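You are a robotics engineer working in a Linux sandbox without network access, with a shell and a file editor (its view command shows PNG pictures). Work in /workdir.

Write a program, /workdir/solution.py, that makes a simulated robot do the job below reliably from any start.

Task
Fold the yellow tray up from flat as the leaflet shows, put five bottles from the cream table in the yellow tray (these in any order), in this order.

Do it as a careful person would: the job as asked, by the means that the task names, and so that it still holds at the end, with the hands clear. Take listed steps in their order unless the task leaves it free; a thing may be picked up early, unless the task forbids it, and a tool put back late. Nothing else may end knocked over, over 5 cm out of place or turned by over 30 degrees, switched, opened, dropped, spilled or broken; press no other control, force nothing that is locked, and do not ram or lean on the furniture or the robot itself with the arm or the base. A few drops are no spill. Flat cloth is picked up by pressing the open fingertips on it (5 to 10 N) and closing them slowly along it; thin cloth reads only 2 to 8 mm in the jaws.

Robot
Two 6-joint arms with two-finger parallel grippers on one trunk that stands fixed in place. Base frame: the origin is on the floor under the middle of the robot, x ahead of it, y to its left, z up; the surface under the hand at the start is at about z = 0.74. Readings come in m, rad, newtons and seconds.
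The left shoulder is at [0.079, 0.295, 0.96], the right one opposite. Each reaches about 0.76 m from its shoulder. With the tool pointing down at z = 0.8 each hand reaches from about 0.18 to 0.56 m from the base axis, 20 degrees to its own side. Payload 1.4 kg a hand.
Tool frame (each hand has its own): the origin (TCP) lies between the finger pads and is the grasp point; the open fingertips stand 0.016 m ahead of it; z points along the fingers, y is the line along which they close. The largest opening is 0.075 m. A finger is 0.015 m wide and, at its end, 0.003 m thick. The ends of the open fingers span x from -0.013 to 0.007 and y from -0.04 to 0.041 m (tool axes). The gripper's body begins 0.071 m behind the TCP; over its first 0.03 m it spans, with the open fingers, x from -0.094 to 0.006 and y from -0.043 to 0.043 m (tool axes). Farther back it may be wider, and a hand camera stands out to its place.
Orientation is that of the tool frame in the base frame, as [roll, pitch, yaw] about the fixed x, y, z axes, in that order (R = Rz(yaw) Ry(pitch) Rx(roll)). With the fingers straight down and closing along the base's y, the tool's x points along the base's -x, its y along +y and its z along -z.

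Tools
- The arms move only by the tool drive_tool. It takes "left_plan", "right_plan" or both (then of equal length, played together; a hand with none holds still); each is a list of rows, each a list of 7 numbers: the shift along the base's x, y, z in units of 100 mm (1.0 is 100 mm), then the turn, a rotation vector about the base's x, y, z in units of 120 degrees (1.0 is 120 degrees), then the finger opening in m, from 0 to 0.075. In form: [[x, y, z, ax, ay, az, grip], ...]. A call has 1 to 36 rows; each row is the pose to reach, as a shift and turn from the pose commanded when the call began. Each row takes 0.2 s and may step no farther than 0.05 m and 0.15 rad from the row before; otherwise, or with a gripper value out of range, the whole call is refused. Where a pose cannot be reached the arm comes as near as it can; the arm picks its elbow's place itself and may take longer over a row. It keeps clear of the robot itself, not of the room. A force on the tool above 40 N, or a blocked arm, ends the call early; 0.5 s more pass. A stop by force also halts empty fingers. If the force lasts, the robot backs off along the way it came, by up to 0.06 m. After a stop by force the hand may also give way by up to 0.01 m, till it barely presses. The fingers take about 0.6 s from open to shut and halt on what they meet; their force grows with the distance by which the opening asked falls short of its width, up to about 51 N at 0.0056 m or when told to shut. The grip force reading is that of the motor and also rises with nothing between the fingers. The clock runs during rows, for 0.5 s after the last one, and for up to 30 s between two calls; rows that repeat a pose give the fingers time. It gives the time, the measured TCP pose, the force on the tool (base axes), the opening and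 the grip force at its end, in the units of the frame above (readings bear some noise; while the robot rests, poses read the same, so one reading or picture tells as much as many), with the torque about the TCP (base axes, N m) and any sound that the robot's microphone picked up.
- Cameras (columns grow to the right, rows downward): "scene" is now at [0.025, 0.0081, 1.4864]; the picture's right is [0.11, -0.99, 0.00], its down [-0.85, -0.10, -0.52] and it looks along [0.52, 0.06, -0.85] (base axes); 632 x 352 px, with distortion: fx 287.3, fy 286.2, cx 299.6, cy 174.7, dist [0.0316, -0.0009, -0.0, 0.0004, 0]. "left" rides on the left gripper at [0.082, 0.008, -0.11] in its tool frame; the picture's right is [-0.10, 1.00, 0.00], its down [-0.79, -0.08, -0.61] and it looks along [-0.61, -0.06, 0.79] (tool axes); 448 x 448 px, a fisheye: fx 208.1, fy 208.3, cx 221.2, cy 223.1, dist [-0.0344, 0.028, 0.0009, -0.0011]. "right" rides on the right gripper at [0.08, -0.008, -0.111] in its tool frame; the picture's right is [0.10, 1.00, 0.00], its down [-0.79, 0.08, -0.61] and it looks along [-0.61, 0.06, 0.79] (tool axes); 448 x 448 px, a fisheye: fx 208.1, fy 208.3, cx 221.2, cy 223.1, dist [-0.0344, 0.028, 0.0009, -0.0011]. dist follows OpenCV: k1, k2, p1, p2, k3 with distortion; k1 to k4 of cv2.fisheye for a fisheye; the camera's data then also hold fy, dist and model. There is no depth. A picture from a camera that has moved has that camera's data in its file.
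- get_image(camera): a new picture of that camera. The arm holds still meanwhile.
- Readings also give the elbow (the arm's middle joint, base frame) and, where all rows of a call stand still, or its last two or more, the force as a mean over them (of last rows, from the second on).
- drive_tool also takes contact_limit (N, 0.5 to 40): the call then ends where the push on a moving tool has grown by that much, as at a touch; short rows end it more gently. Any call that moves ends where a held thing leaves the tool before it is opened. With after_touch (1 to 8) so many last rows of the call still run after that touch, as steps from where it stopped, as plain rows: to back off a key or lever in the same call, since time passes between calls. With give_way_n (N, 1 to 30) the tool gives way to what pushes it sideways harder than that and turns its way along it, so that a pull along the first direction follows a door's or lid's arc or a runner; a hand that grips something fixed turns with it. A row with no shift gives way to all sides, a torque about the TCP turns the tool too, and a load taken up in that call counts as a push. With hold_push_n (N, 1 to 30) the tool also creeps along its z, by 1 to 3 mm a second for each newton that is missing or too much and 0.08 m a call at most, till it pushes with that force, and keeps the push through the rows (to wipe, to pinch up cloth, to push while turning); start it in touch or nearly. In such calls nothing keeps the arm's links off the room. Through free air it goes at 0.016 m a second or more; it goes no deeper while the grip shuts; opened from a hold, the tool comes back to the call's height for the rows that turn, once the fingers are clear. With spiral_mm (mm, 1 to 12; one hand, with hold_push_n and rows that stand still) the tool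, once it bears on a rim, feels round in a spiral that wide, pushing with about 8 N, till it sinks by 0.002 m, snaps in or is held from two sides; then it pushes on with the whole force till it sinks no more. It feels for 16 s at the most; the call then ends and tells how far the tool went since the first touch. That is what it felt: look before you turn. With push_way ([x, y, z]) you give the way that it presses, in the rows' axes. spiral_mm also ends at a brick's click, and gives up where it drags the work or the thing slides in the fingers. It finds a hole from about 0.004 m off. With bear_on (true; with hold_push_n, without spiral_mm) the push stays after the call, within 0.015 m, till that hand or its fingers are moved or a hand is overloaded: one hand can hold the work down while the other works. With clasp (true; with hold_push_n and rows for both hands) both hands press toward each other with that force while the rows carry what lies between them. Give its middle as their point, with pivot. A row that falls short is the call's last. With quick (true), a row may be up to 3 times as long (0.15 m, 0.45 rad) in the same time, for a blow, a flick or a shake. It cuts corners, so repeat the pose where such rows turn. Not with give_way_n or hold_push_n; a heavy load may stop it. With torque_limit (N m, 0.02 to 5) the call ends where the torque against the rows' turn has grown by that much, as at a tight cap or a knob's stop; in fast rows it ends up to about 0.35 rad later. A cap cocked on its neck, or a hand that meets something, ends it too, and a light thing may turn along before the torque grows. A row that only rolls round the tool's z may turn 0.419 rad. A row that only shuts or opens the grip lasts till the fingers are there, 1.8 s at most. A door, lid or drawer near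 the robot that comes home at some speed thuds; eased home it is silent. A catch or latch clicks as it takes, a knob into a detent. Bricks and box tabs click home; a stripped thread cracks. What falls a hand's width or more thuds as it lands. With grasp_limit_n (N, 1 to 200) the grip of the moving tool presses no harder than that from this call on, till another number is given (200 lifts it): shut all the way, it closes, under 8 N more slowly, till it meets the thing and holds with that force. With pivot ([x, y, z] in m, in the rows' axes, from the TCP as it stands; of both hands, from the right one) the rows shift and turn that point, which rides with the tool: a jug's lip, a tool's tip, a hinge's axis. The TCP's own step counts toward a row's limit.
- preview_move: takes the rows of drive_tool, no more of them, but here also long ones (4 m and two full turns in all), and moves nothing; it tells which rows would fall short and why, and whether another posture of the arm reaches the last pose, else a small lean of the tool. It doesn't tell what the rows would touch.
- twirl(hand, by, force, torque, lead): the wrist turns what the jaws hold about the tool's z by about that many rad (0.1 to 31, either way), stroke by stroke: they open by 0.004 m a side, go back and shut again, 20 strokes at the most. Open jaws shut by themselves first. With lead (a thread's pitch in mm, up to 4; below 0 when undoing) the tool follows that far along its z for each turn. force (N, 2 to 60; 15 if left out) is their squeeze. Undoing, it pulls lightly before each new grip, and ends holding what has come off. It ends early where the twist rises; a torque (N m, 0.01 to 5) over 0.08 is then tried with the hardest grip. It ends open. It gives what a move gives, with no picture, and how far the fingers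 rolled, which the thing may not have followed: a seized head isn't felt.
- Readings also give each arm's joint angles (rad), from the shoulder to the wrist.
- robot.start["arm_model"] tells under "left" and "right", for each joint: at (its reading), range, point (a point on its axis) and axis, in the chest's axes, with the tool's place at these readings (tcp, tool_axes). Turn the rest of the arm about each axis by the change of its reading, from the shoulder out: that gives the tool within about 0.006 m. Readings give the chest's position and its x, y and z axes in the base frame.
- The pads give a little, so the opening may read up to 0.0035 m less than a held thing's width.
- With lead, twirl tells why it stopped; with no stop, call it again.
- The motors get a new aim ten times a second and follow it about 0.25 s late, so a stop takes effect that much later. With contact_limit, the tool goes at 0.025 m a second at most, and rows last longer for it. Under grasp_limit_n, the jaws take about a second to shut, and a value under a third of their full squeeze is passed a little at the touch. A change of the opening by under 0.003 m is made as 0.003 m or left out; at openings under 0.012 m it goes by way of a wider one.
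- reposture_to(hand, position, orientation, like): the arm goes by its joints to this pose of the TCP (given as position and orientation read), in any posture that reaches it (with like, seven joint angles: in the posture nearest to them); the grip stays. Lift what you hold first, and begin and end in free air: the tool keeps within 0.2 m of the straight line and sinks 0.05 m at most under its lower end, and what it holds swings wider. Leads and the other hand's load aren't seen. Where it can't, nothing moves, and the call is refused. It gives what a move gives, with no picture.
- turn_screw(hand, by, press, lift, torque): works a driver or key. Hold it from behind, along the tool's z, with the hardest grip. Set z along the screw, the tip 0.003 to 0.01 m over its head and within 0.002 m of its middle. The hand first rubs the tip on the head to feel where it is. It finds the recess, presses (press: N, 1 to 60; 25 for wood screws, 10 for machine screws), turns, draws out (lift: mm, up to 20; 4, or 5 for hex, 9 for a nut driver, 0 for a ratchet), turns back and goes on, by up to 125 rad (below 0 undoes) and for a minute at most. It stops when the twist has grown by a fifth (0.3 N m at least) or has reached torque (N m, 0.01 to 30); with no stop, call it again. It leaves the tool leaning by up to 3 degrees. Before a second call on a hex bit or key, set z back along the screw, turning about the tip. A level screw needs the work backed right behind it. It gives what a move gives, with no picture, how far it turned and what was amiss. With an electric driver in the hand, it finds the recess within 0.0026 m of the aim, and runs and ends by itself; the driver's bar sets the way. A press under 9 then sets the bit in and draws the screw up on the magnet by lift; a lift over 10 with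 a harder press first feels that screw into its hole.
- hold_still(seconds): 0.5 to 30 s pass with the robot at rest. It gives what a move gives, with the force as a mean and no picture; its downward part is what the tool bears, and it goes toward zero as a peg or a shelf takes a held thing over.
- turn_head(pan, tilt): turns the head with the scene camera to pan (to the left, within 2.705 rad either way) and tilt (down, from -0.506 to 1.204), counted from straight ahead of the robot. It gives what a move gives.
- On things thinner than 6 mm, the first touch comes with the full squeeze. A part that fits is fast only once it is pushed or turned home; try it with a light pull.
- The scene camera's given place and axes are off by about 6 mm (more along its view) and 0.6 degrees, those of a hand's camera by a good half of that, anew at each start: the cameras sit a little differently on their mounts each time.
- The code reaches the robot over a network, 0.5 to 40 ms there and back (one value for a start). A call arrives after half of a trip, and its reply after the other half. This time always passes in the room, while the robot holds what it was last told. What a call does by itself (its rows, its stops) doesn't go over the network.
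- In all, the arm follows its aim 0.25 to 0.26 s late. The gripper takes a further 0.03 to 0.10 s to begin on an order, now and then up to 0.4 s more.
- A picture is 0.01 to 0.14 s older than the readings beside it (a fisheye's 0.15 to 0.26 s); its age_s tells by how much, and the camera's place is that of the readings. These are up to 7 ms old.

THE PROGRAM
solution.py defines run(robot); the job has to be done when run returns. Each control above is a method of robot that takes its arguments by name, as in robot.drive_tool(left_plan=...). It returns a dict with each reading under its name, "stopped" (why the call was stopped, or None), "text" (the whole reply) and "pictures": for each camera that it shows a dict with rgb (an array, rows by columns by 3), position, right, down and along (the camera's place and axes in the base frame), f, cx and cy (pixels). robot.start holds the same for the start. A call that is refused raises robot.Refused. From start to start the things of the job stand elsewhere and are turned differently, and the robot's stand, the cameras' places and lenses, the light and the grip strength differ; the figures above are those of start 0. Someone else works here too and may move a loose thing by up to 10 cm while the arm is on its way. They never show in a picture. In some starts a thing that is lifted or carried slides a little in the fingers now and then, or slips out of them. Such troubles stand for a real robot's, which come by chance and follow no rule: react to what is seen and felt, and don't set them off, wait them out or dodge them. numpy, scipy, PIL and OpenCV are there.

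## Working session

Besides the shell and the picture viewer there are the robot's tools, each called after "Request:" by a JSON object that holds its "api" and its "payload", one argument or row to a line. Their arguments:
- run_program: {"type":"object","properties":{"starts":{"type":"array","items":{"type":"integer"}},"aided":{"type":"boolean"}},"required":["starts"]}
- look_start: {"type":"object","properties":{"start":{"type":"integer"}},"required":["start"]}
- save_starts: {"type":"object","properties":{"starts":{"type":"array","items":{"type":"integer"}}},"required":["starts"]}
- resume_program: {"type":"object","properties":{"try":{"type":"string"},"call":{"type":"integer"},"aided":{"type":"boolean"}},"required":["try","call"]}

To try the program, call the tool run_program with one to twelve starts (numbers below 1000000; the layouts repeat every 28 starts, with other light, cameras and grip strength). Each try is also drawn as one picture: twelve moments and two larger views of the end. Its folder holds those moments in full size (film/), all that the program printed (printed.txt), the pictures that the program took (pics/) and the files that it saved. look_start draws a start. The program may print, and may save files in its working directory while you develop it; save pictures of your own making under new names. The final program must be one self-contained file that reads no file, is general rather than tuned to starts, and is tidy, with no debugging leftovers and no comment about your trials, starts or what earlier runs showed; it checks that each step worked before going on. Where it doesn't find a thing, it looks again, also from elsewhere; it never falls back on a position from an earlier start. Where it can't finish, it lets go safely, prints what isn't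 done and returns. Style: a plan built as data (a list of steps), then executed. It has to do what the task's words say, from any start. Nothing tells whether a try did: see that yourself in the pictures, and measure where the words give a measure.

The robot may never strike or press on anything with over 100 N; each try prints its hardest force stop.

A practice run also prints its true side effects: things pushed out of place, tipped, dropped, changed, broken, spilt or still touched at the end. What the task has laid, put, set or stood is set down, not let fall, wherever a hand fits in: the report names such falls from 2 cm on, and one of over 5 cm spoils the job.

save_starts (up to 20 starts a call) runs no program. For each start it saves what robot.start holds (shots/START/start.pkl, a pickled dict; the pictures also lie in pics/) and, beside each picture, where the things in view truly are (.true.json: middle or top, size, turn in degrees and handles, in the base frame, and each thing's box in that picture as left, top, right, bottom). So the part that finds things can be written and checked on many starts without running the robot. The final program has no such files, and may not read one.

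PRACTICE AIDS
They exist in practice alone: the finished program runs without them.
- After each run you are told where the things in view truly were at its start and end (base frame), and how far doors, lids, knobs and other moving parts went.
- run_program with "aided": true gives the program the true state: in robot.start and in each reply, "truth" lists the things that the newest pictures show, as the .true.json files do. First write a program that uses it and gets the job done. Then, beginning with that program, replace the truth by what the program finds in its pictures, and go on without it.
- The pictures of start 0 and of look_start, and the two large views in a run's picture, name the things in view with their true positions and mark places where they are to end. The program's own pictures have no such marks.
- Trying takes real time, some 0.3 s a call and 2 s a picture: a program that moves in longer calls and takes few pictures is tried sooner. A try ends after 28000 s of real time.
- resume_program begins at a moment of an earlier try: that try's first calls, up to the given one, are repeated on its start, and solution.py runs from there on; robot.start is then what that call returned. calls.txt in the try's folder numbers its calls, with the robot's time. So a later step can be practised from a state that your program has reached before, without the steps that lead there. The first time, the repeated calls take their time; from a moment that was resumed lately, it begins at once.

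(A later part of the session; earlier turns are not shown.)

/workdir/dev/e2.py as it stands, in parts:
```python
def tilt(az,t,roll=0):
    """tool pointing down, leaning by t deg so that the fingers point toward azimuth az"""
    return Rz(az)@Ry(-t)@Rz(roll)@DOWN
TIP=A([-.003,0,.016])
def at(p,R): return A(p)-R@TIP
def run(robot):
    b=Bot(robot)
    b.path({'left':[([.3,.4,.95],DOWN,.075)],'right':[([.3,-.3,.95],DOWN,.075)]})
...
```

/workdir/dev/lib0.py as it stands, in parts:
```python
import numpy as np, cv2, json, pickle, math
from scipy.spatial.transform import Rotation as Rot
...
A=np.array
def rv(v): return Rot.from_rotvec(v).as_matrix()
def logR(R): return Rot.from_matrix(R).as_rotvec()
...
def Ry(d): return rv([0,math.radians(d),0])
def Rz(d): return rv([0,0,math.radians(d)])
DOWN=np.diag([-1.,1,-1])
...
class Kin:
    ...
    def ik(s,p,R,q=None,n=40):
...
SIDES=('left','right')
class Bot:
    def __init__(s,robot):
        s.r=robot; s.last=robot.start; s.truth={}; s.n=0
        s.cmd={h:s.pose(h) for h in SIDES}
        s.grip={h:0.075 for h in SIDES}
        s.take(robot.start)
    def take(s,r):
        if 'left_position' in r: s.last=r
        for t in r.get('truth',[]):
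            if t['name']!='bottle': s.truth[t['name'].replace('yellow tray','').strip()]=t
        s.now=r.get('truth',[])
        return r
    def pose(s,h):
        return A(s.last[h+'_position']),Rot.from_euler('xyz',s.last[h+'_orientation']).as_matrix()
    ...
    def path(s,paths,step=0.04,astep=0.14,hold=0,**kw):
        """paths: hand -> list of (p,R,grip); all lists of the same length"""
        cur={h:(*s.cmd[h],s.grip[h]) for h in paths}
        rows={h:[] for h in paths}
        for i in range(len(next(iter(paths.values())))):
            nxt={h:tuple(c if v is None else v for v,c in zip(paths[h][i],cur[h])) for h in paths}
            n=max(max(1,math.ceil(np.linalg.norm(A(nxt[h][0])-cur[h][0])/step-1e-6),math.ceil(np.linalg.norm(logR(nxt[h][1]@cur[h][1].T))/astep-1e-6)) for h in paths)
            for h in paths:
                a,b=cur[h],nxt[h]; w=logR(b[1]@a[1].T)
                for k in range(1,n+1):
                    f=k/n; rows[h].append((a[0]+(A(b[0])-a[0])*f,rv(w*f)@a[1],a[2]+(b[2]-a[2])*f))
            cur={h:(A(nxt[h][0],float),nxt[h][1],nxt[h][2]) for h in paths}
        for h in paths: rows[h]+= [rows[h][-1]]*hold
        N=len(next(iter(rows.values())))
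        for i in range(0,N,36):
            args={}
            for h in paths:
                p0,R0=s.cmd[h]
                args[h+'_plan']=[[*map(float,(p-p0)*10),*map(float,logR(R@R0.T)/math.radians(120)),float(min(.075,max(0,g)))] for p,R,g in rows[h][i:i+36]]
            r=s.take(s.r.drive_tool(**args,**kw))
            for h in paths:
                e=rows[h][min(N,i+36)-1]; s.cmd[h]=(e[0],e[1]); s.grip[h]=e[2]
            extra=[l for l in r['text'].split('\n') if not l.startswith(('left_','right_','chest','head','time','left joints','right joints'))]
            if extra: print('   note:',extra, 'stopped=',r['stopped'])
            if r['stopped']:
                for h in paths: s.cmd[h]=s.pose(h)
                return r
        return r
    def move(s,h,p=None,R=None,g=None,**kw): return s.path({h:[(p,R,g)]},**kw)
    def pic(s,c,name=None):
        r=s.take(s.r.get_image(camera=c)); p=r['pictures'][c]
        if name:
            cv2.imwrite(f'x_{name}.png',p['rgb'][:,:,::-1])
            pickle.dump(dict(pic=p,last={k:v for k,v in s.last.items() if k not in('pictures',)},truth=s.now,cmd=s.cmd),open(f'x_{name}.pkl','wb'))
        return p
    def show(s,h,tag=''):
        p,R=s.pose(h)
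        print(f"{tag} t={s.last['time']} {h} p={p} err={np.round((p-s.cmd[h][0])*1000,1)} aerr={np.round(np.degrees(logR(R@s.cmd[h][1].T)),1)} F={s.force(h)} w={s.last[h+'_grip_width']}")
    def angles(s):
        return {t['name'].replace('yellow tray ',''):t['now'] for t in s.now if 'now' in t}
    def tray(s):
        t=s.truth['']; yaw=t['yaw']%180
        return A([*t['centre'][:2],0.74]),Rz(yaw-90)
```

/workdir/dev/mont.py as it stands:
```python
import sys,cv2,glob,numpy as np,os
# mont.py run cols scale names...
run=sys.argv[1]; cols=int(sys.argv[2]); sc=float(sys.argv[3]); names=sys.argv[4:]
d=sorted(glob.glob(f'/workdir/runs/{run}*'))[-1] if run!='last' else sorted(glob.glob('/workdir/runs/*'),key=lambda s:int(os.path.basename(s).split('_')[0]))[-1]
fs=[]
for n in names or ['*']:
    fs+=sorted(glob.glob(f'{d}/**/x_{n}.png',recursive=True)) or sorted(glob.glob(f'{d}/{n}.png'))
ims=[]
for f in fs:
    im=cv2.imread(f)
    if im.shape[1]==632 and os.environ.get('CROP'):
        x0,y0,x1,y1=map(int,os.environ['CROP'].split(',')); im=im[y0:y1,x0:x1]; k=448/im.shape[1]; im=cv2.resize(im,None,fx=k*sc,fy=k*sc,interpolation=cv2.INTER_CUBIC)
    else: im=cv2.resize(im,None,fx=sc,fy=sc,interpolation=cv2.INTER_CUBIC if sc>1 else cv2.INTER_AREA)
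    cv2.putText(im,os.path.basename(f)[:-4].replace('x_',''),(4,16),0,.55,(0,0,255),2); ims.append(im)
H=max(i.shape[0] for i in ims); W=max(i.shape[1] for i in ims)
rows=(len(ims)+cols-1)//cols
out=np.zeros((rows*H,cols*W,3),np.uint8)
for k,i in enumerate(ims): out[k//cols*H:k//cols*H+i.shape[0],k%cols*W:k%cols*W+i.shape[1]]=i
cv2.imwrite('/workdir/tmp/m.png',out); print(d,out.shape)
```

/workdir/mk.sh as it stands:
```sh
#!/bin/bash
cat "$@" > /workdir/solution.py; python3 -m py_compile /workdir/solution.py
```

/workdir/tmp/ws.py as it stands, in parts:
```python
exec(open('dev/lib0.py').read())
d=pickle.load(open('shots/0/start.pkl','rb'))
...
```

Request:
{"api": "run_program", "payload": {
  "starts": [19],
  "aided": true
}}

```text
start 19: the program ran to its end; ended at 24 s after 30 calls; force stops 0; side effects: stall tray is still touched; picture: runs/006_start19/film.png
truly, at the start (base frame, m): yellow tray middle [0.431, 0.049, 0.741], turned 98.0 degrees; bottle middle [0.46, 0.326, 0.778], turned -20.0 degrees; yellow tray inside top [0.427, 0.049, 0.743], turned 98.0 degrees; bottle middle [0.596, 0.3, 0.778], turned 58.0 degrees; bottle middle [0.374, -0.218, 0.778], turned 150.0 degrees; bottle middle [0.341, 0.332, 0.778], turned -94.0 degrees; bottle middle [0.428, -0.296, 0.778], turned -58.0 degrees; yellow tray left back ear middle [0.359, -0.103, 0.741], turned to 0.0 degrees (shut 90.0, open 0.0); yellow tray right back ear middle [0.321, 0.176, 0.741], turned to 0.0 degrees (shut 90.0, open 0.0); yellow tray right wall top middle [0.408, 0.212, 0.741], turned to 0.0 degrees (shut 90.0, open 0.0); yellow tray right inner wall middle [0.405, 0.239, 0.741], turned to 0.0 degrees (shut 90.0, open 0.0); yellow tray right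 outer wall middle [0.412, 0.185, 0.741], turned to 0.0 degrees (shut 90.0, open 0.0); yellow tray back wall middle [0.338, 0.036, 0.741], turned to 0.0 degrees (shut 90.0, open 0.0); yellow tray left outer wall middle [0.449, -0.087, 0.741], turned to 0.0 degrees (shut 90.0, open 0.0); yellow tray left wall top middle [0.453, -0.114, 0.741], turned to 0.0 degrees (shut 90.0, open 0.0); yellow tray left inner wall middle [0.457, -0.141, 0.741], turned to 0.0 degrees (shut 90.0, open 0.0)
truly, at the end (base frame, m): yellow tray middle [0.444, 0.063, 0.741], turned 98.0 degrees; bottle middle [0.46, 0.326, 0.778], turned -20.0 degrees; yellow tray inside top [0.44, 0.062, 0.743], turned 98.0 degrees; bottle middle [0.596, 0.3, 0.778], turned 58.0 degrees; bottle middle [0.374, -0.218, 0.778], turned 150.0 degrees; bottle middle [0.341, 0.332, 0.778], turned -94.0 degrees; bottle middle [0.428, -0.296, 0.778], turned -58.0 degrees; yellow tray right inner wall middle [0.418, 0.253, 0.742], turned to -0.1 degrees (shut 90.0, open 0.0); yellow tray right wall top middle [0.421, 0.226, 0.742], turned to -0.1 degrees (shut 90.0, open 0.0); yellow tray right outer wall middle [0.425, 0.199, 0.742], turned to 0.1 degrees (shut 90.0, open 0.0); yellow tray front wall middle [0.536, 0.076, 0.742], turned to 0.0 degrees (shut 90.0, open 0.0); yellow tray back wall middle [0.352, 0.05, 0.742], turned to 0.0 degrees (shut 90.0, open 0.0); yellow tray right back ear middle [0.334, 0.189, 0.742], turned to 0.0 degrees (shut 90.0, open 0.0); yellow tray left outer wall middle [0.463, -0.073, 0.741], turned to 0.0 degrees (shut 90.0, open 0.0); yellow tray right front ear middle [0.516, 0.214, 0.742], turned to 0.0 degrees (shut 90.0, open 0.0); yellow tray left wall top middle [0.466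, -0.1, 0.742], turned to -0.0 degrees (shut 90.0, open 0.0)
truly, parts that move: yellow tray left back ear turns from 90 (shut) to 0 (open) degrees: 0 at the start, 0 to 0 on the way, 0 at the end; yellow tray right back ear turns from 90 (shut) to 0 (open) degrees: 0 at the start, 0 to 0 on the way, 0 at the end; yellow tray right wall top turns from 90 (shut) to 0 (open) degrees: 0 at the start, -0.2 to 0 on the way, -0.1 at the end; yellow tray right inner wall turns from 90 (shut) to 0 (open) degrees: 0 at the start, -0.1 to 0 on the way, -0.1 at the end; yellow tray right outer wall turns from 90 (shut) to 0 (open) degrees: 0 at the start, 0 to 0.1 on the way, 0.1 at the end; yellow tray back wall turns from 90 (shut) to 0 (open) degrees: 0 at the start, 0 to 0 on the way, 0 at the end; yellow tray left outer wall turns from 90 (shut) to 0 (open) degrees: 0 at the start, 0 to 0 on the way, 0 at the end; yellow tray left wall top turns from 90 (shut) to 0 (open) degrees: 0 at the start, 0 to 0 on the way, -0 at the end
=0.0
{'right inner wall': -0.1, 'right wall top': -0.1, 'right outer wall': 0.1, 'front wall': 0.0, 'back wall': 0.0, 'right back ear': 0.0, 'left outer wall': 0.0, 'right front ear': 0.0, 'left wall top': -0.0, 'left front ear': 0.0} [0.444, 0.063, 0.741]
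 t=20.4 left p=[0.3999 0.2625 0.7679] err=[-1.   3.6 -4.5] aerr=[1.5 0.1 0. ] F=[ 1.1  0.5 -2.7] w=0.0
{'right inner wall': -0.1, 'right wall top': -0.1, 'right outer wall': 0.1, 'front wall': 0.0, 'back wall': 0.0, 'right back ear': 0.0, 'right front ear': 0.0, 'left outer wall': 0.0, 'left wall top': -0.0, 'left front ear': 0.0} [0.444, 0.063, 0.741]
 t=21.1 left p=[0.3994 0.2597 0.7725] err=[-1.8  2.8 -4.9] aerr=[1.1 0.2 0.1] F=[ 1.3  0.7 -2.3] w=0.0
{'right inner wall': -0.1, 'right wall top': -0.1, 'right outer wall': 0.1, 'front wall': 0.0, 'back wall': 0.0, 'right back ear': 0.0, 'right front ear': 0.0, 'left outer wall': 0.0, 'left wall top': -0.0, 'left front ear': 0.0} [0.444, 0.063, 0.741]
 t=21.8 left p=[0.3975 0.2581 0.7758] err=[-3.9  3.2 -6.6] aerr=[ 1.   0.7 -0. ] F=[-0.3  0.5 -2.5] w=0.0
{'right inner wall': -0.1, 'right wall top': -0.1, 'right outer wall': 0.1, 'front wall': 0.0, 'back wall': 0.0, 'right back ear': 0.0, 'right front ear': 0.0, 'left outer wall': 0.0, 'left wall top': -0.0, 'left front ear': 0.0} [0.444, 0.063, 0.741]
 t=22.5 left p=[0.3975 0.2556 0.7814] err=[-4.2  2.7 -6. ] aerr=[0.9 0.6 0. ] F=[-0.3  0.  -2.9] w=0.0
{'right inner wall': -0.1, 'right wall top': -0.1, 'right outer wall': 0.1, 'front wall': 0.0, 'back wall': 0.0, 'right back ear': 0.0, 'right front ear': 0.0, 'left outer wall': 0.0, 'left wall top': -0.0, 'left front ear': 0.0} [0.444, 0.063, 0.741]
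 t=23.3 left p=[0.3982 0.2528 0.7867] err=[-3.8  1.9 -5.7] aerr=[ 0.8  0.6 -0. ] F=[ 0.4  0.7 -2.8] w=0.0
{'right inner wall': -0.1, 'right wall top': -0.1, 'right outer wall': 0.1, 'front wall': 0.0, 'back wall': 0.0, 'right back ear': 0.0, 'right front ear': 0.0, 'left outer wall': 0.0, 'left wall top': -0.0, 'left front ear': 0.0} [0.444, 0.063, 0.741]
 t=24.0 left p=[0.3976 0.2514 0.7909] err=[-4.7  2.4 -6.5] aerr=[0.7 0.5 0. ] F=[ 2.2 -0.1 -4.3] w=0.0
{'right inner wall': -0.1, 'right wall top': -0.1, 'right outer wall': 0.1, 'front wall': 0.0, 'back wall': 0.0, 'right back ear': 0.0, 'left outer wall': 0.0, 'right front ear': 0.0, 'left wall top': -0.0, 'left front ear': 0.0} [0.444, 0.063, 0.741]
 t=24.0 right p=[0.4478 0.0581 0.7596] err=[16.2 18.7 -2.1] aerr=[ 1.3 -1.8 -0.2] F=[-4.6 -6.3 12. ] w=0.0
```

```bash
cd /workdir; grep -v "^{" runs/006_start19/printed.txt | cut -c1-260 | head -22;  CROP=150,60,470,300 python3 dev/mont.py last 3 1 h1 l0 l1 l2 l3 s3
```

```text
 t=4.7 right p=[0.4307 0.0388 0.7917] err=[ 3.3 -1.4  8.5] aerr=[ 0.3 -0.6 -0.9] F=[2.5 1.6 2.6] w=0.0
   note: ["stopped in row 8 (right hand): the force on the tool changed by as much as was asked; the commanded pose now lies on the row's line, as far along as the tool got"] stopped= stopped in row 8 (right hand): the force on the tool changed by as much as w
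touch t=6.9 right p=[0.4316 0.0394 0.7617] err=[0. 0. 0.] aerr=[0. 0. 0.] F=[ 0.3 -0.4  0.8] w=0.0
bear t=8.6 right p=[0.4409 0.0497 0.7607] err=[ 9.3 10.3 -1. ] aerr=[ 0.9 -1.1 -0. ] F=[-6.95 -7.15  5.3 ] w=0.0
 t=10.1 left p=[0.3969 0.2962 0.7898] err=[4.1 4.2 8.4] aerr=[ 0.8 -0.6  0.8] F=[ 0.5 -0.9  1.1] w=0.0
   note: ["stopped in row 8 (left hand): the force on the tool changed by as much as was asked; the commanded pose now lies on the row's line, as far along as the tool got"] stopped= stopped in row 8 (left hand): the force on the tool changed by as much as was
touch t=12.3 left p=[0.3956 0.2965 0.7594] err=[0. 0. 0.] aerr=[0. 0. 0.] F=[0.1 0.3 0.3] w=0.0
 t=13.1 left p=[0.3956 0.2954 0.7595] err=[-0.6  2.9  2.1] aerr=[-0.1  0.1  0.3] F=[1.5 3.6 2.6] w=0.0
 t=13.8 left p=[0.3957 0.2947 0.7594] err=[-1.   6.1  2. ] aerr=[0.3 0.3 0.6] F=[-0.5  6.3  3.5] w=0.0
 t=14.5 left p=[0.396  0.2941 0.7596] err=[-1.3  9.5  2.2] aerr=[1.1 0.5 1. ] F=[1.2 5.7 3.5] w=0.0
 t=15.2 left p=[0.3961 0.2935 0.7593] err=[-1.7 12.8  1.9] aerr=[1.5 0.8 1.5] F=[-0.9  6.5  7.5] w=0.0
 t=16.0 left p=[0.397  0.2895 0.7593] err=[-1.4 12.8  1.9] aerr=[2.1 0.8 1.5] F=[0.2 6.6 5.9] w=0.0
 t=16.7 left p=[0.3971 0.289  0.7594] err=[-1.8 16.3  2. ] aerr=[2.5 0.8 1.7] F=[0.9 7.2 5. ] w=0.0
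 t=17.4 left p=[0.3973 0.288  0.7595] err=[-2.2 19.2  2.1] aerr=[3.1 1.  2.2] F=[-2.   7.9  8.3] w=0.0
 t=18.1 left p=[0.3998 0.278  0.7601] err=[-0.3 13.2  2.7] aerr=[3.1 0.2 1.2] F=[-1.6  4.2  6.7] w=0.0
 t=18.9 left p=[0.3997 0.2777 0.7608] err=[-0.6 14.9 -1.6] aerr=[3.1 0.3 1.2] F=[0.8 5.8 0.4] w=0.0
 t=19.6 left p=[0.3999 0.2758 0.7622] err=[-0.7 14.9 -5.2] aerr=[3.1 0.2 1.3] F=[ 0.1  5.  -1.3] w=0.0
 t=20.4 left p=[0.3999 0.2625 0.7679] err=[-1.   3.6 -4.5] aerr=[1.5 0.1 0. ] F=[ 1.1  0.5 -2.7] w=0.0
 t=21.1 left p=[0.3994 0.2597 0.7725] err=[-1.8  2.8 -4.9] aerr=[1.1 0.2 0.1] F=[ 1.3  0.7 -2.3] w=0.0
 t=21.8 left p=[0.3975 0.2581 0.7758] err=[-3.9  3.2 -6.6] aerr=[ 1.   0.7 -0. ] F=[-0.3  0.5 -2.5] w=0.0
 t=22.5 left p=[0.3975 0.2556 0.7814] err=[-4.2  2.7 -6. ] aerr=[0.9 0.6 0. ] F=[-0.3  0.  -2.9] w=0.0
 t=23.3 left p=[0.3982 0.2528 0.7867] err=[-3.8  1.9 -5.7] aerr=[ 0.8  0.6 -0. ] F=[ 0.4  0.7 -2.8] w=0.0
/workdir/runs/006_start19 (896, 1344, 3)
```

View /workdir/tmp/m.png

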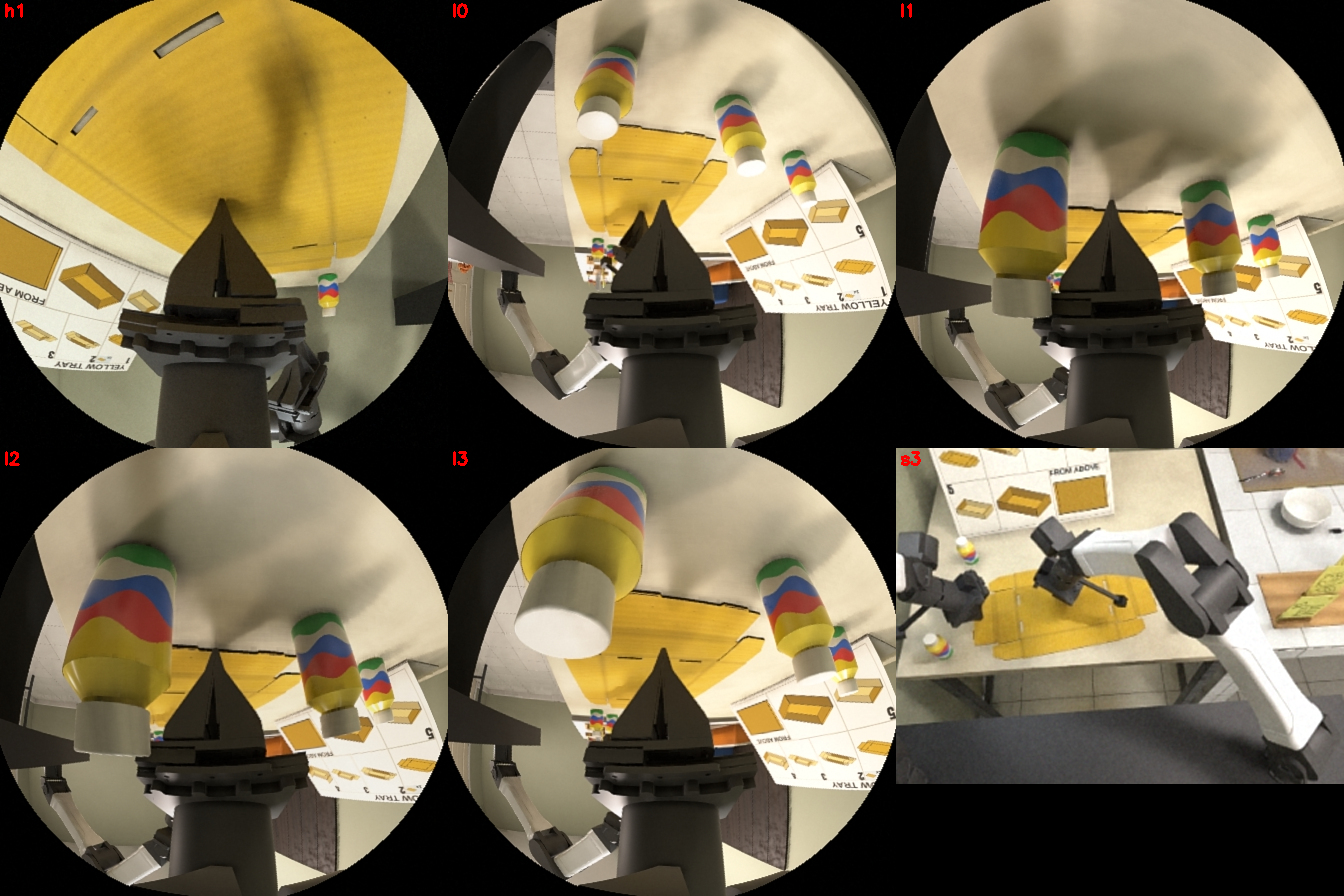

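```bash
cd /workdir; python3 - <<'E'
s=open('dev/lib0.py').read()
s=s.replace("""            if extra: print('   note:',extra, 'stopped=',r['stopped'])
            if r['stopped']:
                for h in paths: s.cmd[h]=s.pose(h)
                return r
""","""            if extra: print('   note:',[e[:110] for e in extra])
            if r['stopped']:
                m=re.search(r'row (\\d+)',r['text']); k=i+int(m.group(1))-1 if m else min(N,i+36)-1
                for h in paths:
                    a=rows[h][k-1] if k>0 else (*first[h],0); e=rows[h][k]; d=e[0]-a[0]
                    f=(s.pose(h)[0]-a[0])@d/(d@d) if d@d>1e-10 else 1
                    s.cmd[h]=(a[0]+f*d,rv(logR(e[1]@a[1].T)*np.clip(f,0,1))@a[1]); s.grip[h]=e[2]
                s.logit(kw); return r
            s.logit(kw)
""").replace("        rows={h:[] for h in paths}\n","        rows={h:[] for h in paths}; first=dict(s.cmd)\n").replace("import numpy as np,","import re, numpy as np,")
s=s.replace("    def move(s,","""    def logit(s,kw):
        s.log.append(dict(cmd=dict(s.cmd),kw=kw,r={k:v for k,v in s.last.items() if k!='pictures'}))
        pickle.dump(s.log,open('log.pkl','wb'))
    def move(s,""").replace("s.n=0","s.n=0; s.log=[]")
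s=s.replace("""    def angles(s):
        return {t['name'].replace('yellow tray ',''):t['now'] for t in s.now if 'now' in t}""","""    def angles(s):
        return ' '.join(sorted(''.join(w[0] for w in t['name'].split()[2:])+'=%.0f'%t['now'] for t in s.now if 'now' in t and abs(t['now'])>.7))+' | %s %s t%s'%(s.truth['']['centre'],s.truth['']['yaw'],s.truth['']['tilt'])""")
s+='''
def tilt(az,t,roll=0):
    """tool pointing down, leaning by t deg so that the fingers point toward azimuth az"""
    return Rz(az)@Ry(-t)@Rz(roll)@DOWN
TIP=A([-.003,0,.016])
def at(p,R,y=0): return A(p)-R@(TIP+[0,y,0])
'''
open('dev/lib0.py','w').write(s)
E
cat > dev/e3.py <<'E'
def run(robot):
    b=Bot(robot)
    b.path({'left':[([.3,.4,.95],DOWN,.075)],'right':[([.3,-.3,.95],DOWN,.075)]})
    b.pic('scene'); print(b.angles())
    c,T=b.tray()
    RR=T@tilt(70,25)
    RL=T@tilt(180,10,90)   # fingers lean toward -x, close along x, camera to the left
    print(RL)
    sy=np.sign((T.T@RL)[0,1])*.0375
    b.path({'right':[(at(c+T@[0.0,-.04,.1],RR),RR,0),(at(c+T@[0.0,-.04,.03],RR),RR,0)],'left':[(at(c+T@[.135,.09,.14],RL,sy),RL,.075),(at(c+T@[.135,.09,.1],RL,sy),RL,.075)]})
    b.show('right')
    b.move('right',at(c+T@[0,-.04,-.03],RR),step=.005,contact_limit=5); b.show('right','touch')
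    p0=b.cmd['right'][0]
    for d in (5,10,15,20):
        b.move('right',p0-[0,0,d*.001],hold=2); b.show('right','bear'); print(b.angles())
    b.move('left',at(c+T@[.135,.09,.03],RL,sy)); b.show('left')
    b.move('left',at(c+T@[.135,.09,-.03],RL,sy),step=.005,contact_limit=4); b.show('left','touch')
    b.pic('left','l1');b.pic('scene','s1')
    p0=b.cmd['left'][0]
    for i in range(1,5):
        b.move('left',p0+T@[-.008*i,0,0.0]); b.show('left',b.angles())
    b.pic('left','l2')
    p0=b.cmd['left'][0]
    for th in range(10,131,10):
        t=math.radians(th)
        b.move('left',p0+T@[-.048*(1-math.cos(t)),0,.048*math.sin(min(t,1.0))]); b.show('left',b.angles())
        if th in(40,90,130): b.pic('left',f'm{th}')
    b.pic('scene','s3')
    b.move('left',b.cmd['left'][0]+[0.03,0,.06]); b.show('left',b.angles())
    b.take(robot.hold_still(seconds=5)); print(b.angles())
    b.pic('left','l4'); b.pic('scene','s4')
E
./mk.sh dev/lib0.py dev/e3.py
```

```text
(no output)
```

Request:
{"api": "run_program", "payload": {
  "starts": [19],
  "aided": true
}}

```text
start 19: the program ran to its end; ended at 32 s after 38 calls; force stops 0; side effects: none; picture: runs/007_start19/film.png
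truly, at the start (base frame, m): yellow tray middle [0.431, 0.049, 0.741], turned 98.0 degrees; bottle middle [0.46, 0.326, 0.778], turned -20.0 degrees; yellow tray inside top [0.427, 0.049, 0.743], turned 98.0 degrees; bottle middle [0.596, 0.3, 0.778], turned 58.0 degrees; bottle middle [0.374, -0.218, 0.778], turned 150.0 degrees; bottle middle [0.341, 0.332, 0.778], turned -94.0 degrees; bottle middle [0.428, -0.296, 0.778], turned -58.0 degrees; yellow tray left back ear middle [0.359, -0.103, 0.741], turned to 0.0 degrees (shut 90.0, open 0.0); yellow tray right back ear middle [0.321, 0.176, 0.741], turned to 0.0 degrees (shut 90.0, open 0.0); yellow tray right wall top middle [0.408, 0.212, 0.741], turned to 0.0 degrees (shut 90.0, open 0.0); yellow tray right inner wall middle [0.405, 0.239, 0.741], turned to 0.0 degrees (shut 90.0, open 0.0); yellow tray right outer wall middle [0.412, 0.185, 0.741], turned to 0.0 degrees (shut 90.0, open 0.0); yellow tray back wall middle [0.338, 0.036, 0.741], turned to 0.0 degrees (shut 90.0, open 0.0); yellow tray left outer wall middle [0.449, -0.087, 0.741], turned to 0.0 degrees (shut 90.0, open 0.0); yellow tray left wall top middle [0.453, -0.114, 0.741], turned to 0.0 degrees (shut 90.0, open 0.0); yellow tray left inner wall middle [0.457, -0.141, 0.741], turned to 0.0 degrees (shut 90.0, open 0.0)
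truly, at the end (base frame, m): yellow tray middle [0.431, 0.049, 0.741], turned 98.0 degrees; bottle middle [0.46, 0.326, 0.778], turned -20.0 degrees; yellow tray inside top [0.427, 0.049, 0.743], turned 98.0 degrees; bottle middle [0.596, 0.3, 0.778], turned 58.0 degrees; bottle middle [0.374, -0.218, 0.778], turned 150.0 degrees; bottle middle [0.341, 0.332, 0.778], turned -94.0 degrees; bottle middle [0.428, -0.296, 0.778], turned -58.0 degrees; yellow tray left outer wall middle [0.449, -0.087, 0.741], turned to 0.0 degrees (shut 90.0, open 0.0); yellow tray left back ear middle [0.359, -0.103, 0.741], turned to 0.0 degrees (shut 90.0, open 0.0); yellow tray left wall top middle [0.453, -0.114, 0.741], turned to 0.0 degrees (shut 90.0, open 0.0); yellow tray left inner wall middle [0.457, -0.141, 0.741], turned to 0.0 degrees (shut 90.0, open 0.0); yellow tray back wall middle [0.338, 0.036, 0.741], turned to 0.0 degrees (shut 90.0, open 0.0); yellow tray left front ear middle [0.541, -0.078, 0.741], turned to 0.0 degrees (shut 90.0, open 0.0); yellow tray front wall middle [0.523, 0.062, 0.741], turned to 0.0 degrees (shut 90.0, open 0.0); yellow tray right outer wall middle [0.412, 0.185, 0.741], turned to 0.0 degrees (shut 90.0, open 0.0); yellow tray right wall top middle [0.408, 0.212, 0.741], turned to 0.0 degrees (shut 90.0, open 0.0)
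truly, parts that move: yellow tray left back ear turns from 90 (shut) to 0 (open) degrees: 0 at the start, 0 to 0 on the way, 0 at the end; yellow tray right back ear turns from 90 (shut) to 0 (open) degrees: 0 at the start, 0 to 0 on the way, 0 at the end; yellow tray right wall top turns from 90 (shut) to 0 (open) degrees: 0 at the start, 0 to 0 on the way, 0 at the end; yellow tray right inner wall turns from 90 (shut) to 0 (open) degrees: 0 at the start, 0 to 0 on the way, 0 at the end; yellow tray right outer wall turns from 90 (shut) to 0 (open) degrees: 0 at the start, 0 to 0 on the way, 0 at the end; yellow tray back wall turns from 90 (shut) to 0 (open) degrees: 0 at the start, 0 to 0 on the way, 0 at the end; yellow tray left outer wall turns from 90 (shut) to 0 (open) degrees: 0 at the start, 0 to 0 on the way, 0 at the end; yellow tray left wall top turns from 90 (shut) to 0 (open) degrees: 0 at the start, 0 to 0 on the way, 0 at the end
.9 18.2] F=[ 5.3 -1.1 -1.4] w=0.075
 | [0.431, 0.049, 0.741] 98.0 t0 t=14.1 left p=[0.4594 0.2087 0.8313] err=[-42.7  55.8  -6.6] aerr=[ 1.7 -3.4 18. ] F=[ 7.4 -1.6 -0.8] w=0.075
 | [0.431, 0.049, 0.741] 98.0 t0 t=14.8 left p=[0.4516 0.2073 0.8299] err=[-42.6  55.5  -8. ] aerr=[ 1.8 -3.4 18. ] F=[ 5.8 -0.8 -0.4] w=0.075
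 | [0.431, 0.049, 0.741] 98.0 t0 t=15.5 left p=[0.444  0.2064 0.8314] err=[-42.2  55.7  -6.5] aerr=[ 1.8 -3.4 18. ] F=[ 6.2 -0.3 -0.2] w=0.075
 | [0.431, 0.049, 0.741] 98.0 t0 t=16.3 left p=[0.445  0.2064 0.8373] err=[-40.5  55.8  -8.9] aerr=[ 1.5 -3.9 18. ] F=[ 2.2  0.1 -1.9] w=0.075
 | [0.431, 0.049, 0.741] 98.0 t0 t=17.0 left p=[0.4431 0.2061 0.8435] err=[-40.3  55.8 -10.8] aerr=[ 1.6 -3.8 18. ] F=[ 2.6  0.3 -2.3] w=0.075
 | [0.431, 0.049, 0.741] 98.0 t0 t=17.7 left p=[0.4416 0.2055 0.8527] err=[-38.3  55.7  -9.2] aerr=[ 1.5 -4.2 18. ] F=[ 2.4  0.3 -1.4] w=0.075
 | [0.431, 0.049, 0.741] 98.0 t0 t=18.6 left p=[0.439  0.2031 0.8611] err=[-36.1  54.   -7.7] aerr=[ 1.2 -4.7 18. ] F=[ 8.3 -2.6 -0.4] w=0.075
 | [0.431, 0.049, 0.741] 98.0 t0 t=19.3 left p=[0.4335 0.2016 0.8682] err=[-35.8  53.3  -6.5] aerr=[ 1.2 -4.8 18. ] F=[ 6.  -0.8 -0.6] w=0.075
 | [0.431, 0.049, 0.741] 98.0 t0 t=20.1 left p=[0.4268 0.2007 0.8724] err=[-35.7  53.4  -5.9] aerr=[ 1.3 -4.7 18. ] F=[ 4.4 -0.8  0.7] w=0.075
 | [0.431, 0.049, 0.741] 98.0 t0 t=20.8 left p=[0.4158 0.201  0.8721] err=[-39.2  54.7  -6.2] aerr=[ 1.8 -3.8 18. ] F=[ 7.8 -1.  -0.4] w=0.075
 | [0.431, 0.049, 0.741] 98.0 t0 t=21.5 left p=[0.4066 0.2006 0.8734] err=[-40.4  55.4  -4.9] aerr=[ 1.9 -3.5 18. ] F=[ 7.8 -2.2 -0.1] w=0.075
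 | [0.431, 0.049, 0.741] 98.0 t0 t=22.2 left p=[0.3983 0.1988 0.8739] err=[-40.4  54.8  -4.4] aerr=[ 1.9 -3.5 18. ] F=[ 6.6 -2.   1.1] w=0.075
 | [0.431, 0.049, 0.741] 98.0 t0 t=23.0 left p=[0.3901 0.1981 0.8743] err=[-40.3  55.3  -4. ] aerr=[ 1.9 -3.8 18. ] F=[ 8.6 -2.1  0.2] w=0.075
 | [0.431, 0.049, 0.741] 98.0 t0 t=23.7 left p=[0.3819 0.1976 0.8739] err=[-40.5  55.9  -4.4] aerr=[ 1.8 -3.6 18. ] F=[ 8.7 -1.9  1. ] w=0.075
 | [0.431, 0.049, 0.741] 98.0 t0 t=24.4 left p=[0.3746 0.1968 0.8743] err=[-40.3  56.1  -4. ] aerr=[ 1.9 -3.8 17.9] F=[ 4.8 -1.1  0.2] w=0.075
 | [0.431, 0.049, 0.741] 98.0 t0 t=25.2 left p=[0.3679 0.1956 0.8736] err=[-40.2  55.9  -4.7] aerr=[ 1.9 -3.8 18. ] F=[ 6.7 -2.5 -0.1] w=0.075
 | [0.431, 0.049, 0.741] 98.0 t0 t=26.2 left p=[0.3977 0.1906 0.9373] err=[-40.4  50.9  -1. ] aerr=[ 1.2 -5.1 18.3] F=[-7.6  2.  -3.7] w=0.075
 | [0.431, 0.049, 0.741] 98.0 t0
```

```bash
cd /workdir; cut -c1-220 runs/007_start19/printed.txt | head -24
```

```text
 | [0.431, 0.049, 0.741] 98.0 t0
[[-0.1392  0.9752 -0.172 ]
 [ 0.9903  0.1371 -0.0242]
 [-0.     -0.1736 -0.9848]]
   note: ['left hand out of reach, approached as far as the arm can: row 9 (row 9: joint 4 at its end (1 is at the should']
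 t=4.1 right p=[ 0.4071 -0.0588  0.8724] err=[-27.5 -58.9  89.2] aerr=[ -3.8   3.9 -14.6] F=[-4.  -3.   0.1] w=0.014
   note: ['stopped in row 5 (right hand): the force on the tool changed by as much as was asked; the commanded pose now l']
touch t=5.6 right p=[ 0.4112 -0.0571  0.8614] err=[-23.4 -57.2   0. ] aerr=[ -3.7   3.8 -14.6] F=[-1.5 -1.  -0.4] w=0.0
bear t=6.7 right p=[ 0.4119 -0.0556  0.8613] err=[-22.7 -55.7   4.9] aerr=[ -3.4   3.4 -14.5] F=[2.17 0.94 1.17] w=0.0
 | [0.431, 0.049, 0.741] 98.0 t0
bear t=7.9 right p=[ 0.4117 -0.056   0.858 ] err=[-22.9 -56.1   6.6] aerr=[ -3.4   3.4 -14.5] F=[1.69 1.06 1.72] w=0.0
 | [0.431, 0.049, 0.741] 98.0 t0
bear t=9.0 right p=[ 0.4119 -0.0558  0.855 ] err=[-22.7 -55.9   8.6] aerr=[ -3.1   3.2 -14.6] F=[-0.89 -0.88  2.27] w=0.0
 | [0.431, 0.049, 0.741] 98.0 t0
bear t=10.1 right p=[ 0.4122 -0.0557  0.8509] err=[-22.4 -55.8   9.5] aerr=[ -3.1   3.2 -14.6] F=[0.36 0.07 1.97] w=0.0
 | [0.431, 0.049, 0.741] 98.0 t0
 t=11.0 left p=[0.4774 0.2082 0.8467] err=[-40.5  53.1  54.4] aerr=[ 1.3 -4.3 18.2] F=[ 3.2 -1.4  2.2] w=0.075
   note: ['stopped in row 5 (left hand): the force on the tool changed by as much as was asked; the commanded pose now li']
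touch t=12.5 left p=[0.4775 0.2088 0.8379] err=[-40.4  53.7   0. ] aerr=[ 1.2 -4.7 18.3] F=[-3.7  0.8 -0.4] w=0.075
 | [0.431, 0.049, 0.741] 98.0 t0 t=13.3 left p=[0.4652 0.2106 0.8286] err=[-44.8  56.6  -9.3] aerr=[ 2.  -2.9 18.2] F=[ 5.3 -1.1 -1.4] w=0.075
 | [0.431, 0.049, 0.741] 98.0 t0 t=14.1 left p=[0.4594 0.2087 0.8313] err=[-42.7  55.8  -6.6] aerr=[ 1.7 -3.4 18. ] F=[ 7.4 -1.6 -0.8] w=0.075
 | [0.431, 0.049, 0.741] 98.0 t0 t=14.8 left p=[0.4516 0.2073 0.8299] err=[-42.6  55.5  -8. ] aerr=[ 1.8 -3.4 18. ] F=[ 5.8 -0.8 -0.4] w=0.075
 | [0.431, 0.049, 0.741] 98.0 t0 t=15.5 left p=[0.444  0.2064 0.8314] err=[-42.2  55.7  -6.5] aerr=[ 1.8 -3.4 18. ] F=[ 6.2 -0.3 -0.2] w=0.075
 | [0.431, 0.049, 0.741] 98.0 t0 t=16.3 left p=[0.445  0.2064 0.8373] err=[-40.5  55.8  -8.9] aerr=[ 1.5 -3.9 18. ] F=[ 2.2  0.1 -1.9] w=0.075
```

```bash
cd /workdir; python3 - <<'E'
s=open('dev/lib0.py').read()
s=s.replace("""        N=len(next(iter(rows.values())))
""","""        N=len(next(iter(rows.values())))
        for h in paths:
            q=s.q(h)
            for k,(p,R,g) in enumerate(rows[h]):
                q,e=s.kin[h].ik(p,R,q)
                if e>2e-3: raise RuntimeError(f'{h} row {k}/{N} unreachable e={e:.4f} p={p} q={q}')
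""").replace("        s.take(robot.start)\n","        s.take(robot.start)\n        s.kin={h:Kin(robot.start['arm_model'][h],A(robot.start['chest position'])) for h in SIDES}\n")
s=s.replace("            if r['stopped']:\n","            if 'out of reach' in r['text']: raise RuntimeError(r['text'][-400:])\n            if r['stopped']:\n")
open('dev/lib0.py','w').write(s)
E
cat > dev/e3.py <<'E'
def run(robot):
    b=Bot(robot)
    b.path({'left':[([.3,.4,.95],DOWN,.075)],'right':[([.3,-.3,.95],DOWN,.075)]})
    b.pic('scene'); print(b.angles())
    c,T=b.tray()
    RR=T@tilt(70,25)
    RL=T@tilt(-90,20)
    sy=np.sign((T.T@RL)[0,1])*.0375
    b.path({'right':[(at(c+T@[0.0,-.05,.1],RR),RR,0),(at(c+T@[0.0,-.05,.03],RR),RR,0)],'left':[(at(c+T@[.135,.09,.1],RL,sy),RL,.075),(at(c+T@[.135,.09,.05],RL,sy),RL,.075)]})
    b.show('right')
    for d in (0,5,10,15,20):
        b.move('right',at(c+T@[0.0,-.05,-d*.001],RR),hold=2); b.show('right',b.angles())
    b.move('left',at(c+T@[.135,.09,-.004],RL,sy),step=.015); b.show('left')
    b.pic('left','l1');b.pic('scene','s1')
    p0=b.cmd['left'][0]
    for i in range(1,5):
        b.move('left',p0+T@[-.008*i,0,0.0]); b.show('left',b.angles())
    b.pic('left','l2')
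    p0=b.cmd['left'][0]
    for th in range(10,131,10):
        t=math.radians(th)
        b.move('left',p0+T@[-.048*(1-math.cos(t)),0,.048*math.sin(min(t,1.0))]); b.show('left',b.angles())
        if th in(40,90,130): b.pic('left',f'm{th}')
    b.pic('scene','s3')
    b.move('left',b.cmd['left'][0]+[0.03,0,.04]); b.show('left',b.angles())
    b.take(robot.hold_still(seconds=5)); print(b.angles())
    b.pic('left','l4'); b.pic('scene','s4')
E
./mk.sh dev/lib0.py dev/e3.py; cat >> solution.py <<'E'
_run=run
def run(robot):
    import io,contextlib,traceback
    f=io.StringIO()
    with contextlib.redirect_stdout(f):
        try: _run(robot)
        except Exception: print(traceback.format_exc()[-900:])
    open('out.txt','w').write(f.getvalue())
E
tail -8 solution.py > dev/quiet.py
cat > out.sh <<'E'
#!/bin/bash
d=$(ls -d /workdir/runs/* | sort -V | tail -1); echo $d; cut -c1-${1:-200} $d/out.txt
E
chmod +x out.sh
```

```text
(no output)
```

Request:
{"api": "run_program", "payload": {
  "starts": [19],
  "aided": true
}}

```text
start 19: the program ran to its end; ended at 31 s after 37 calls; force stops 0; side effects: stall tray is still touched; picture: runs/008_start19/film.png
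truly, at the start (base frame, m): yellow tray middle [0.431, 0.049, 0.741], turned 98.0 degrees; bottle middle [0.46, 0.326, 0.778], turned -20.0 degrees; yellow tray inside top [0.427, 0.049, 0.743], turned 98.0 degrees; bottle middle [0.596, 0.3, 0.778], turned 58.0 degrees; bottle middle [0.374, -0.218, 0.778], turned 150.0 degrees; bottle middle [0.341, 0.332, 0.778], turned -94.0 degrees; bottle middle [0.428, -0.296, 0.778], turned -58.0 degrees; yellow tray left back ear middle [0.359, -0.103, 0.741], turned to 0.0 degrees (shut 90.0, open 0.0); yellow tray right back ear middle [0.321, 0.176, 0.741], turned to 0.0 degrees (shut 90.0, open 0.0); yellow tray right wall top middle [0.408, 0.212, 0.741], turned to 0.0 degrees (shut 90.0, open 0.0); yellow tray right inner wall middle [0.405, 0.239, 0.741], turned to 0.0 degrees (shut 90.0, open 0.0); yellow tray right outer wall middle [0.412, 0.185, 0.741], turned to 0.0 degrees (shut 90.0, open 0.0); yellow tray back wall middle [0.338, 0.036, 0.741], turned to 0.0 degrees (shut 90.0, open 0.0); yellow tray left outer wall middle [0.449, -0.087, 0.741], turned to 0.0 degrees (shut 90.0, open 0.0); yellow tray left wall top middle [0.453, -0.114, 0.741], turned to 0.0 degrees (shut 90.0, open 0.0); yellow tray left inner wall middle [0.457, -0.141, 0.741], turned to 0.0 degrees (shut 90.0, open 0.0)
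truly, at the end (base frame, m): yellow tray middle [0.431, 0.049, 0.741], turned 98.0 degrees; bottle middle [0.46, 0.326, 0.778], turned -20.0 degrees; yellow tray inside top [0.427, 0.049, 0.743], turned 98.0 degrees; bottle middle [0.596, 0.3, 0.778], turned 58.0 degrees; bottle middle [0.374, -0.218, 0.778], turned 150.0 degrees; bottle middle [0.341, 0.332, 0.778], turned -94.0 degrees; yellow tray left outer wall middle [0.45, -0.087, 0.741], turned to 0.0 degrees (shut 90.0, open 0.0); yellow tray right outer wall middle [0.412, 0.186, 0.742], turned to 0.0 degrees (shut 90.0, open 0.0); yellow tray left wall top middle [0.454, -0.114, 0.742], turned to -0.0 degrees (shut 90.0, open 0.0); yellow tray right wall top middle [0.408, 0.213, 0.742], turned to -0.0 degrees (shut 90.0, open 0.0); yellow tray back wall middle [0.339, 0.037, 0.741], turned to 0.0 degrees (shut 90.0, open 0.0); yellow tray front wall middle [0.523, 0.062, 0.741], turned to 0.0 degrees (shut 90.0, open 0.0); yellow tray right front ear middle [0.503, 0.201, 0.742], turned to 0.0 degrees (shut 90.0, open 0.0); yellow tray left back ear middle [0.359, -0.102, 0.741], turned to 0.0 degrees (shut 90.0, open 0.0); yellow tray left front ear middle [0.541, -0.077, 0.742], turned to 0.0 degrees (shut 90.0, open 0.0); yellow tray right inner wall middle [0.405, 0.239, 0.742], turned to -0.0 degrees (shut 90.0, open 0.0)
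truly, parts that move: yellow tray left back ear turns from 90 (shut) to 0 (open) degrees: 0 at the start, 0 to 0 on the way, 0 at the end; yellow tray right back ear turns from 90 (shut) to 0 (open) degrees: 0 at the start, 0 to 0 on the way, 0 at the end; yellow tray right wall top turns from 90 (shut) to 0 (open) degrees: 0 at the start, 0 to 0 on the way, -0 at the end; yellow tray right inner wall turns from 90 (shut) to 0 (open) degrees: 0 at the start, 0 to 0 on the way, -0 at the end; yellow tray right outer wall turns from 90 (shut) to 0 (open) degrees: 0 at the start, 0 to 0 on the way, 0 at the end; yellow tray back wall turns from 90 (shut) to 0 (open) degrees: 0 at the start, 0 to 0 on the way, 0 at the end; yellow tray left outer wall turns from 90 (shut) to 0 (open) degrees: 0 at the start, 0 to 0 on the way, 0 at the end; yellow tray left wall top turns from 90 (shut) to 0 (open) degrees: 0 at the start, 0 to 0 on the way, -0 at the end
```

```bash
cd /workdir; ./out.sh; CROP=150,60,470,300 python3 dev/mont.py last 4 0.9 l1 l2 m40 m90 m130 s3 l4 s4
```

```text
/workdir/runs/008_start19
 | [0.431, 0.049, 0.741] 98.0 t0
 t=5.2 right p=[ 0.4393 -0.0108  0.7907] err=[ 3.3 -1.   7.5] aerr=[-0.1 -0.7 -0.9] F=[1.4 0.6 2.8] w=0.0
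 | [0.431, 0.049, 0.741] 98.0 t0 t=6.4 right p=[ 0.4398 -0.0101  0.7611] err=[ 3.8 -0.3  7.9] aerr=[-0.1 -0.7 -0.8] F=[1.47 0.57 2.41] w=0.0
 | [0.431, 0.049, 0.741] 98.0 t0 t=7.5 right p=[ 0.4397 -0.0099  0.7606] err=[ 3.7 -0.1 12.4] aerr=[-0.1 -0.7 -0.8] F=[-0.55 -0.98  4.69] w=0.0
 | [0.431, 0.049, 0.741] 98.0 t0 t=8.6 right p=[ 0.4396 -0.0097  0.7601] err=[ 3.6  0.1 16.9] aerr=[-0.1 -0.7 -0.8] F=[-1.35 -1.3   6.9 ] w=0.0
 | [0.431, 0.049, 0.741] 98.0 t0 t=9.8 right p=[ 0.4395 -0.0096  0.7597] err=[ 3.5  0.2 21.5] aerr=[-0.1 -0.7 -0.8] F=[-2.26 -2.29  9.14] w=0.0
 | [0.431, 0.049, 0.741] 98.0 t0 t=10.9 right p=[ 0.4396 -0.0099  0.7593] err=[ 3.6 -0.1 26.1] aerr=[-0.1 -0.7 -0.8] F=[-3.99 -3.63 11.58] w=0.0
 t=12.2 left p=[0.5171 0.1612 0.7612] err=[ 3.2  1.3 11.2] aerr=[ 0.3 -0.8  0.6] F=[-1.   0.5  3.7] w=0.075
 | [0.431, 0.049, 0.741] 98.0 t0 t=13.0 left p=[0.5165 0.1606 0.7623] err=[10.6  1.8 12.3] aerr=[-0.  -1.8  0.6] F=[ 5.6 -0.8  3.7] w=0.0748
 | [0.431, 0.049, 0.741] 98.0 t0 t=13.8 left p=[0.5158 0.1606 0.7632] err=[17.8  2.9 13.2] aerr=[-0.4 -3.1  0.6] F=[ 5.5 -0.6  4.7] w=0.0748
 | [0.431, 0.049, 0.741] 98.0 t0 t=14.5 left p=[0.5146 0.1601 0.7647] err=[24.5  3.5 14.7] aerr=[-0.6 -4.7  0.5] F=[6.7 0.4 3.1] w=0.0748
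 | [0.431, 0.049, 0.741] 98.0 t0 t=15.2 left p=[0.5105 0.1584 0.7653] err=[28.3  2.9 15.3] aerr=[-0.6 -5.6  0.3] F=[ 6.2 -0.2  2.6] w=0.0748
 | [0.431, 0.049, 0.741] 98.0 t0 t=16.0 left p=[0.4992 0.1579 0.764 ] err=[17.7  2.6  5.7] aerr=[-0.1 -3.5 -0. ] F=[5.9 0.3 0. ] w=0.0748
 | [0.431, 0.049, 0.741] 98.0 t0 t=16.7 left p=[0.4875 0.1585 0.7632] err=[ 8.2  3.5 -3.2] aerr=[ 0.5 -1.4 -0.1] F=[ 8.8 -0.7 -2. ] w=0.075
 | [0.431, 0.049, 0.741] 98.0 t0 t=17.4 left p=[0.4792 0.1578 0.7679] err=[ 3.4  3.2 -6.1] aerr=[ 0.7 -0.4 -0. ] F=[ 2.6 -0.1 -2.8] w=0.075
 | [0.431, 0.049, 0.741] 98.0 t0 t=18.2 left p=[0.4756 0.157  0.7758] err=[ 4.5  3.1 -5.1] aerr=[ 0.6 -0.6  0. ] F=[ 2.4 -0.4 -0.9] w=0.075
 | [0.431, 0.049, 0.741] 98.0 t0 t=18.9 left p=[0.4695 0.1563 0.7818] err=[ 4.3  3.2 -5. ] aerr=[ 0.5 -0.5  0.1] F=[ 7.7 -1.5 -2.7] w=0.075
 | [0.431, 0.049, 0.741] 98.0 t0 t=19.7 left p=[0.4604 0.1552 0.7858] err=[ 2.   3.1 -4.6] aerr=[0.7 0.  0. ] F=[ 7.2 -1.6 -2.7] w=0.075
 | [0.431, 0.049, 0.741] 98.0 t0 t=20.4 left p=[0.4489 0.1552 0.7857] err=[-2.   4.1 -4.7] aerr=[ 0.9  0.8 -0. ] F=[ 5.5 -0.5 -0.9] w=0.075
 | [0.431, 0.049, 0.741] 98.0 t0 t=21.1 left p=[0.4414 0.1546 0.785 ] err=[-1.5  4.7 -5.4] aerr=[0.8 0.9 0. ] F=[ 7.4 -0.1 -1.1] w=0.075
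 | [0.431, 0.049, 0.741] 98.0 t0 t=21.9 left p=[0.4332 0.1531 0.7857] err=[-1.5  4.3 -4.7] aerr=[0.8 0.9 0. ] F=[ 6.3 -1.6 -1. ] w=0.075
 | [0.431, 0.049, 0.741] 98.0 t0 t=22.6 left p=[0.4248 0.1513 0.786 ] err=[-1.6  3.7 -4.4] aerr=[ 0.7  0.8 -0.1] F=[ 5.6 -1.7 -1.2] w=0.075
 | [0.431, 0.049, 0.741] 98.0 t0 t=23.4 left p=[0.4171 0.15   0.7856] err=[-1.3  3.5 -4.8] aerr=[ 0.6  0.9 -0.1] F=[ 5.5 -1.5 -0.9] w=0.075
 | [0.431, 0.049, 0.741] 98.0 t0 t=24.1 left p=[0.4093 0.1485 0.7863] err=[-1.6  3.1 -4.1] aerr=[0.5 0.9 0. ] F=[ 4.  -1.1 -1.7] w=0.075
 | [0.431, 0.049, 0.741] 98.0 t0 t=24.8 left p=[0.4018 0.1473 0.7868] err=[-2.3  2.8 -3.6] aerr=[ 0.4  1.  -0. ] F=[ 4.4 -0.3 -1.4] w=0.075
 | [0.431, 0.049, 0.741] 98.0 t0 t=25.8 left p=[0.4314 0.1442 0.8262] err=[-2.7 -0.3 -4.2] aerr=[ 0.1 -0.1  0.2] F=[-3.1  0.  -0.6] w=0.075
 | [0.431, 0.049, 0.741] 98.0 t0
/workdir/runs/008_start19 (806, 1612, 3)
```

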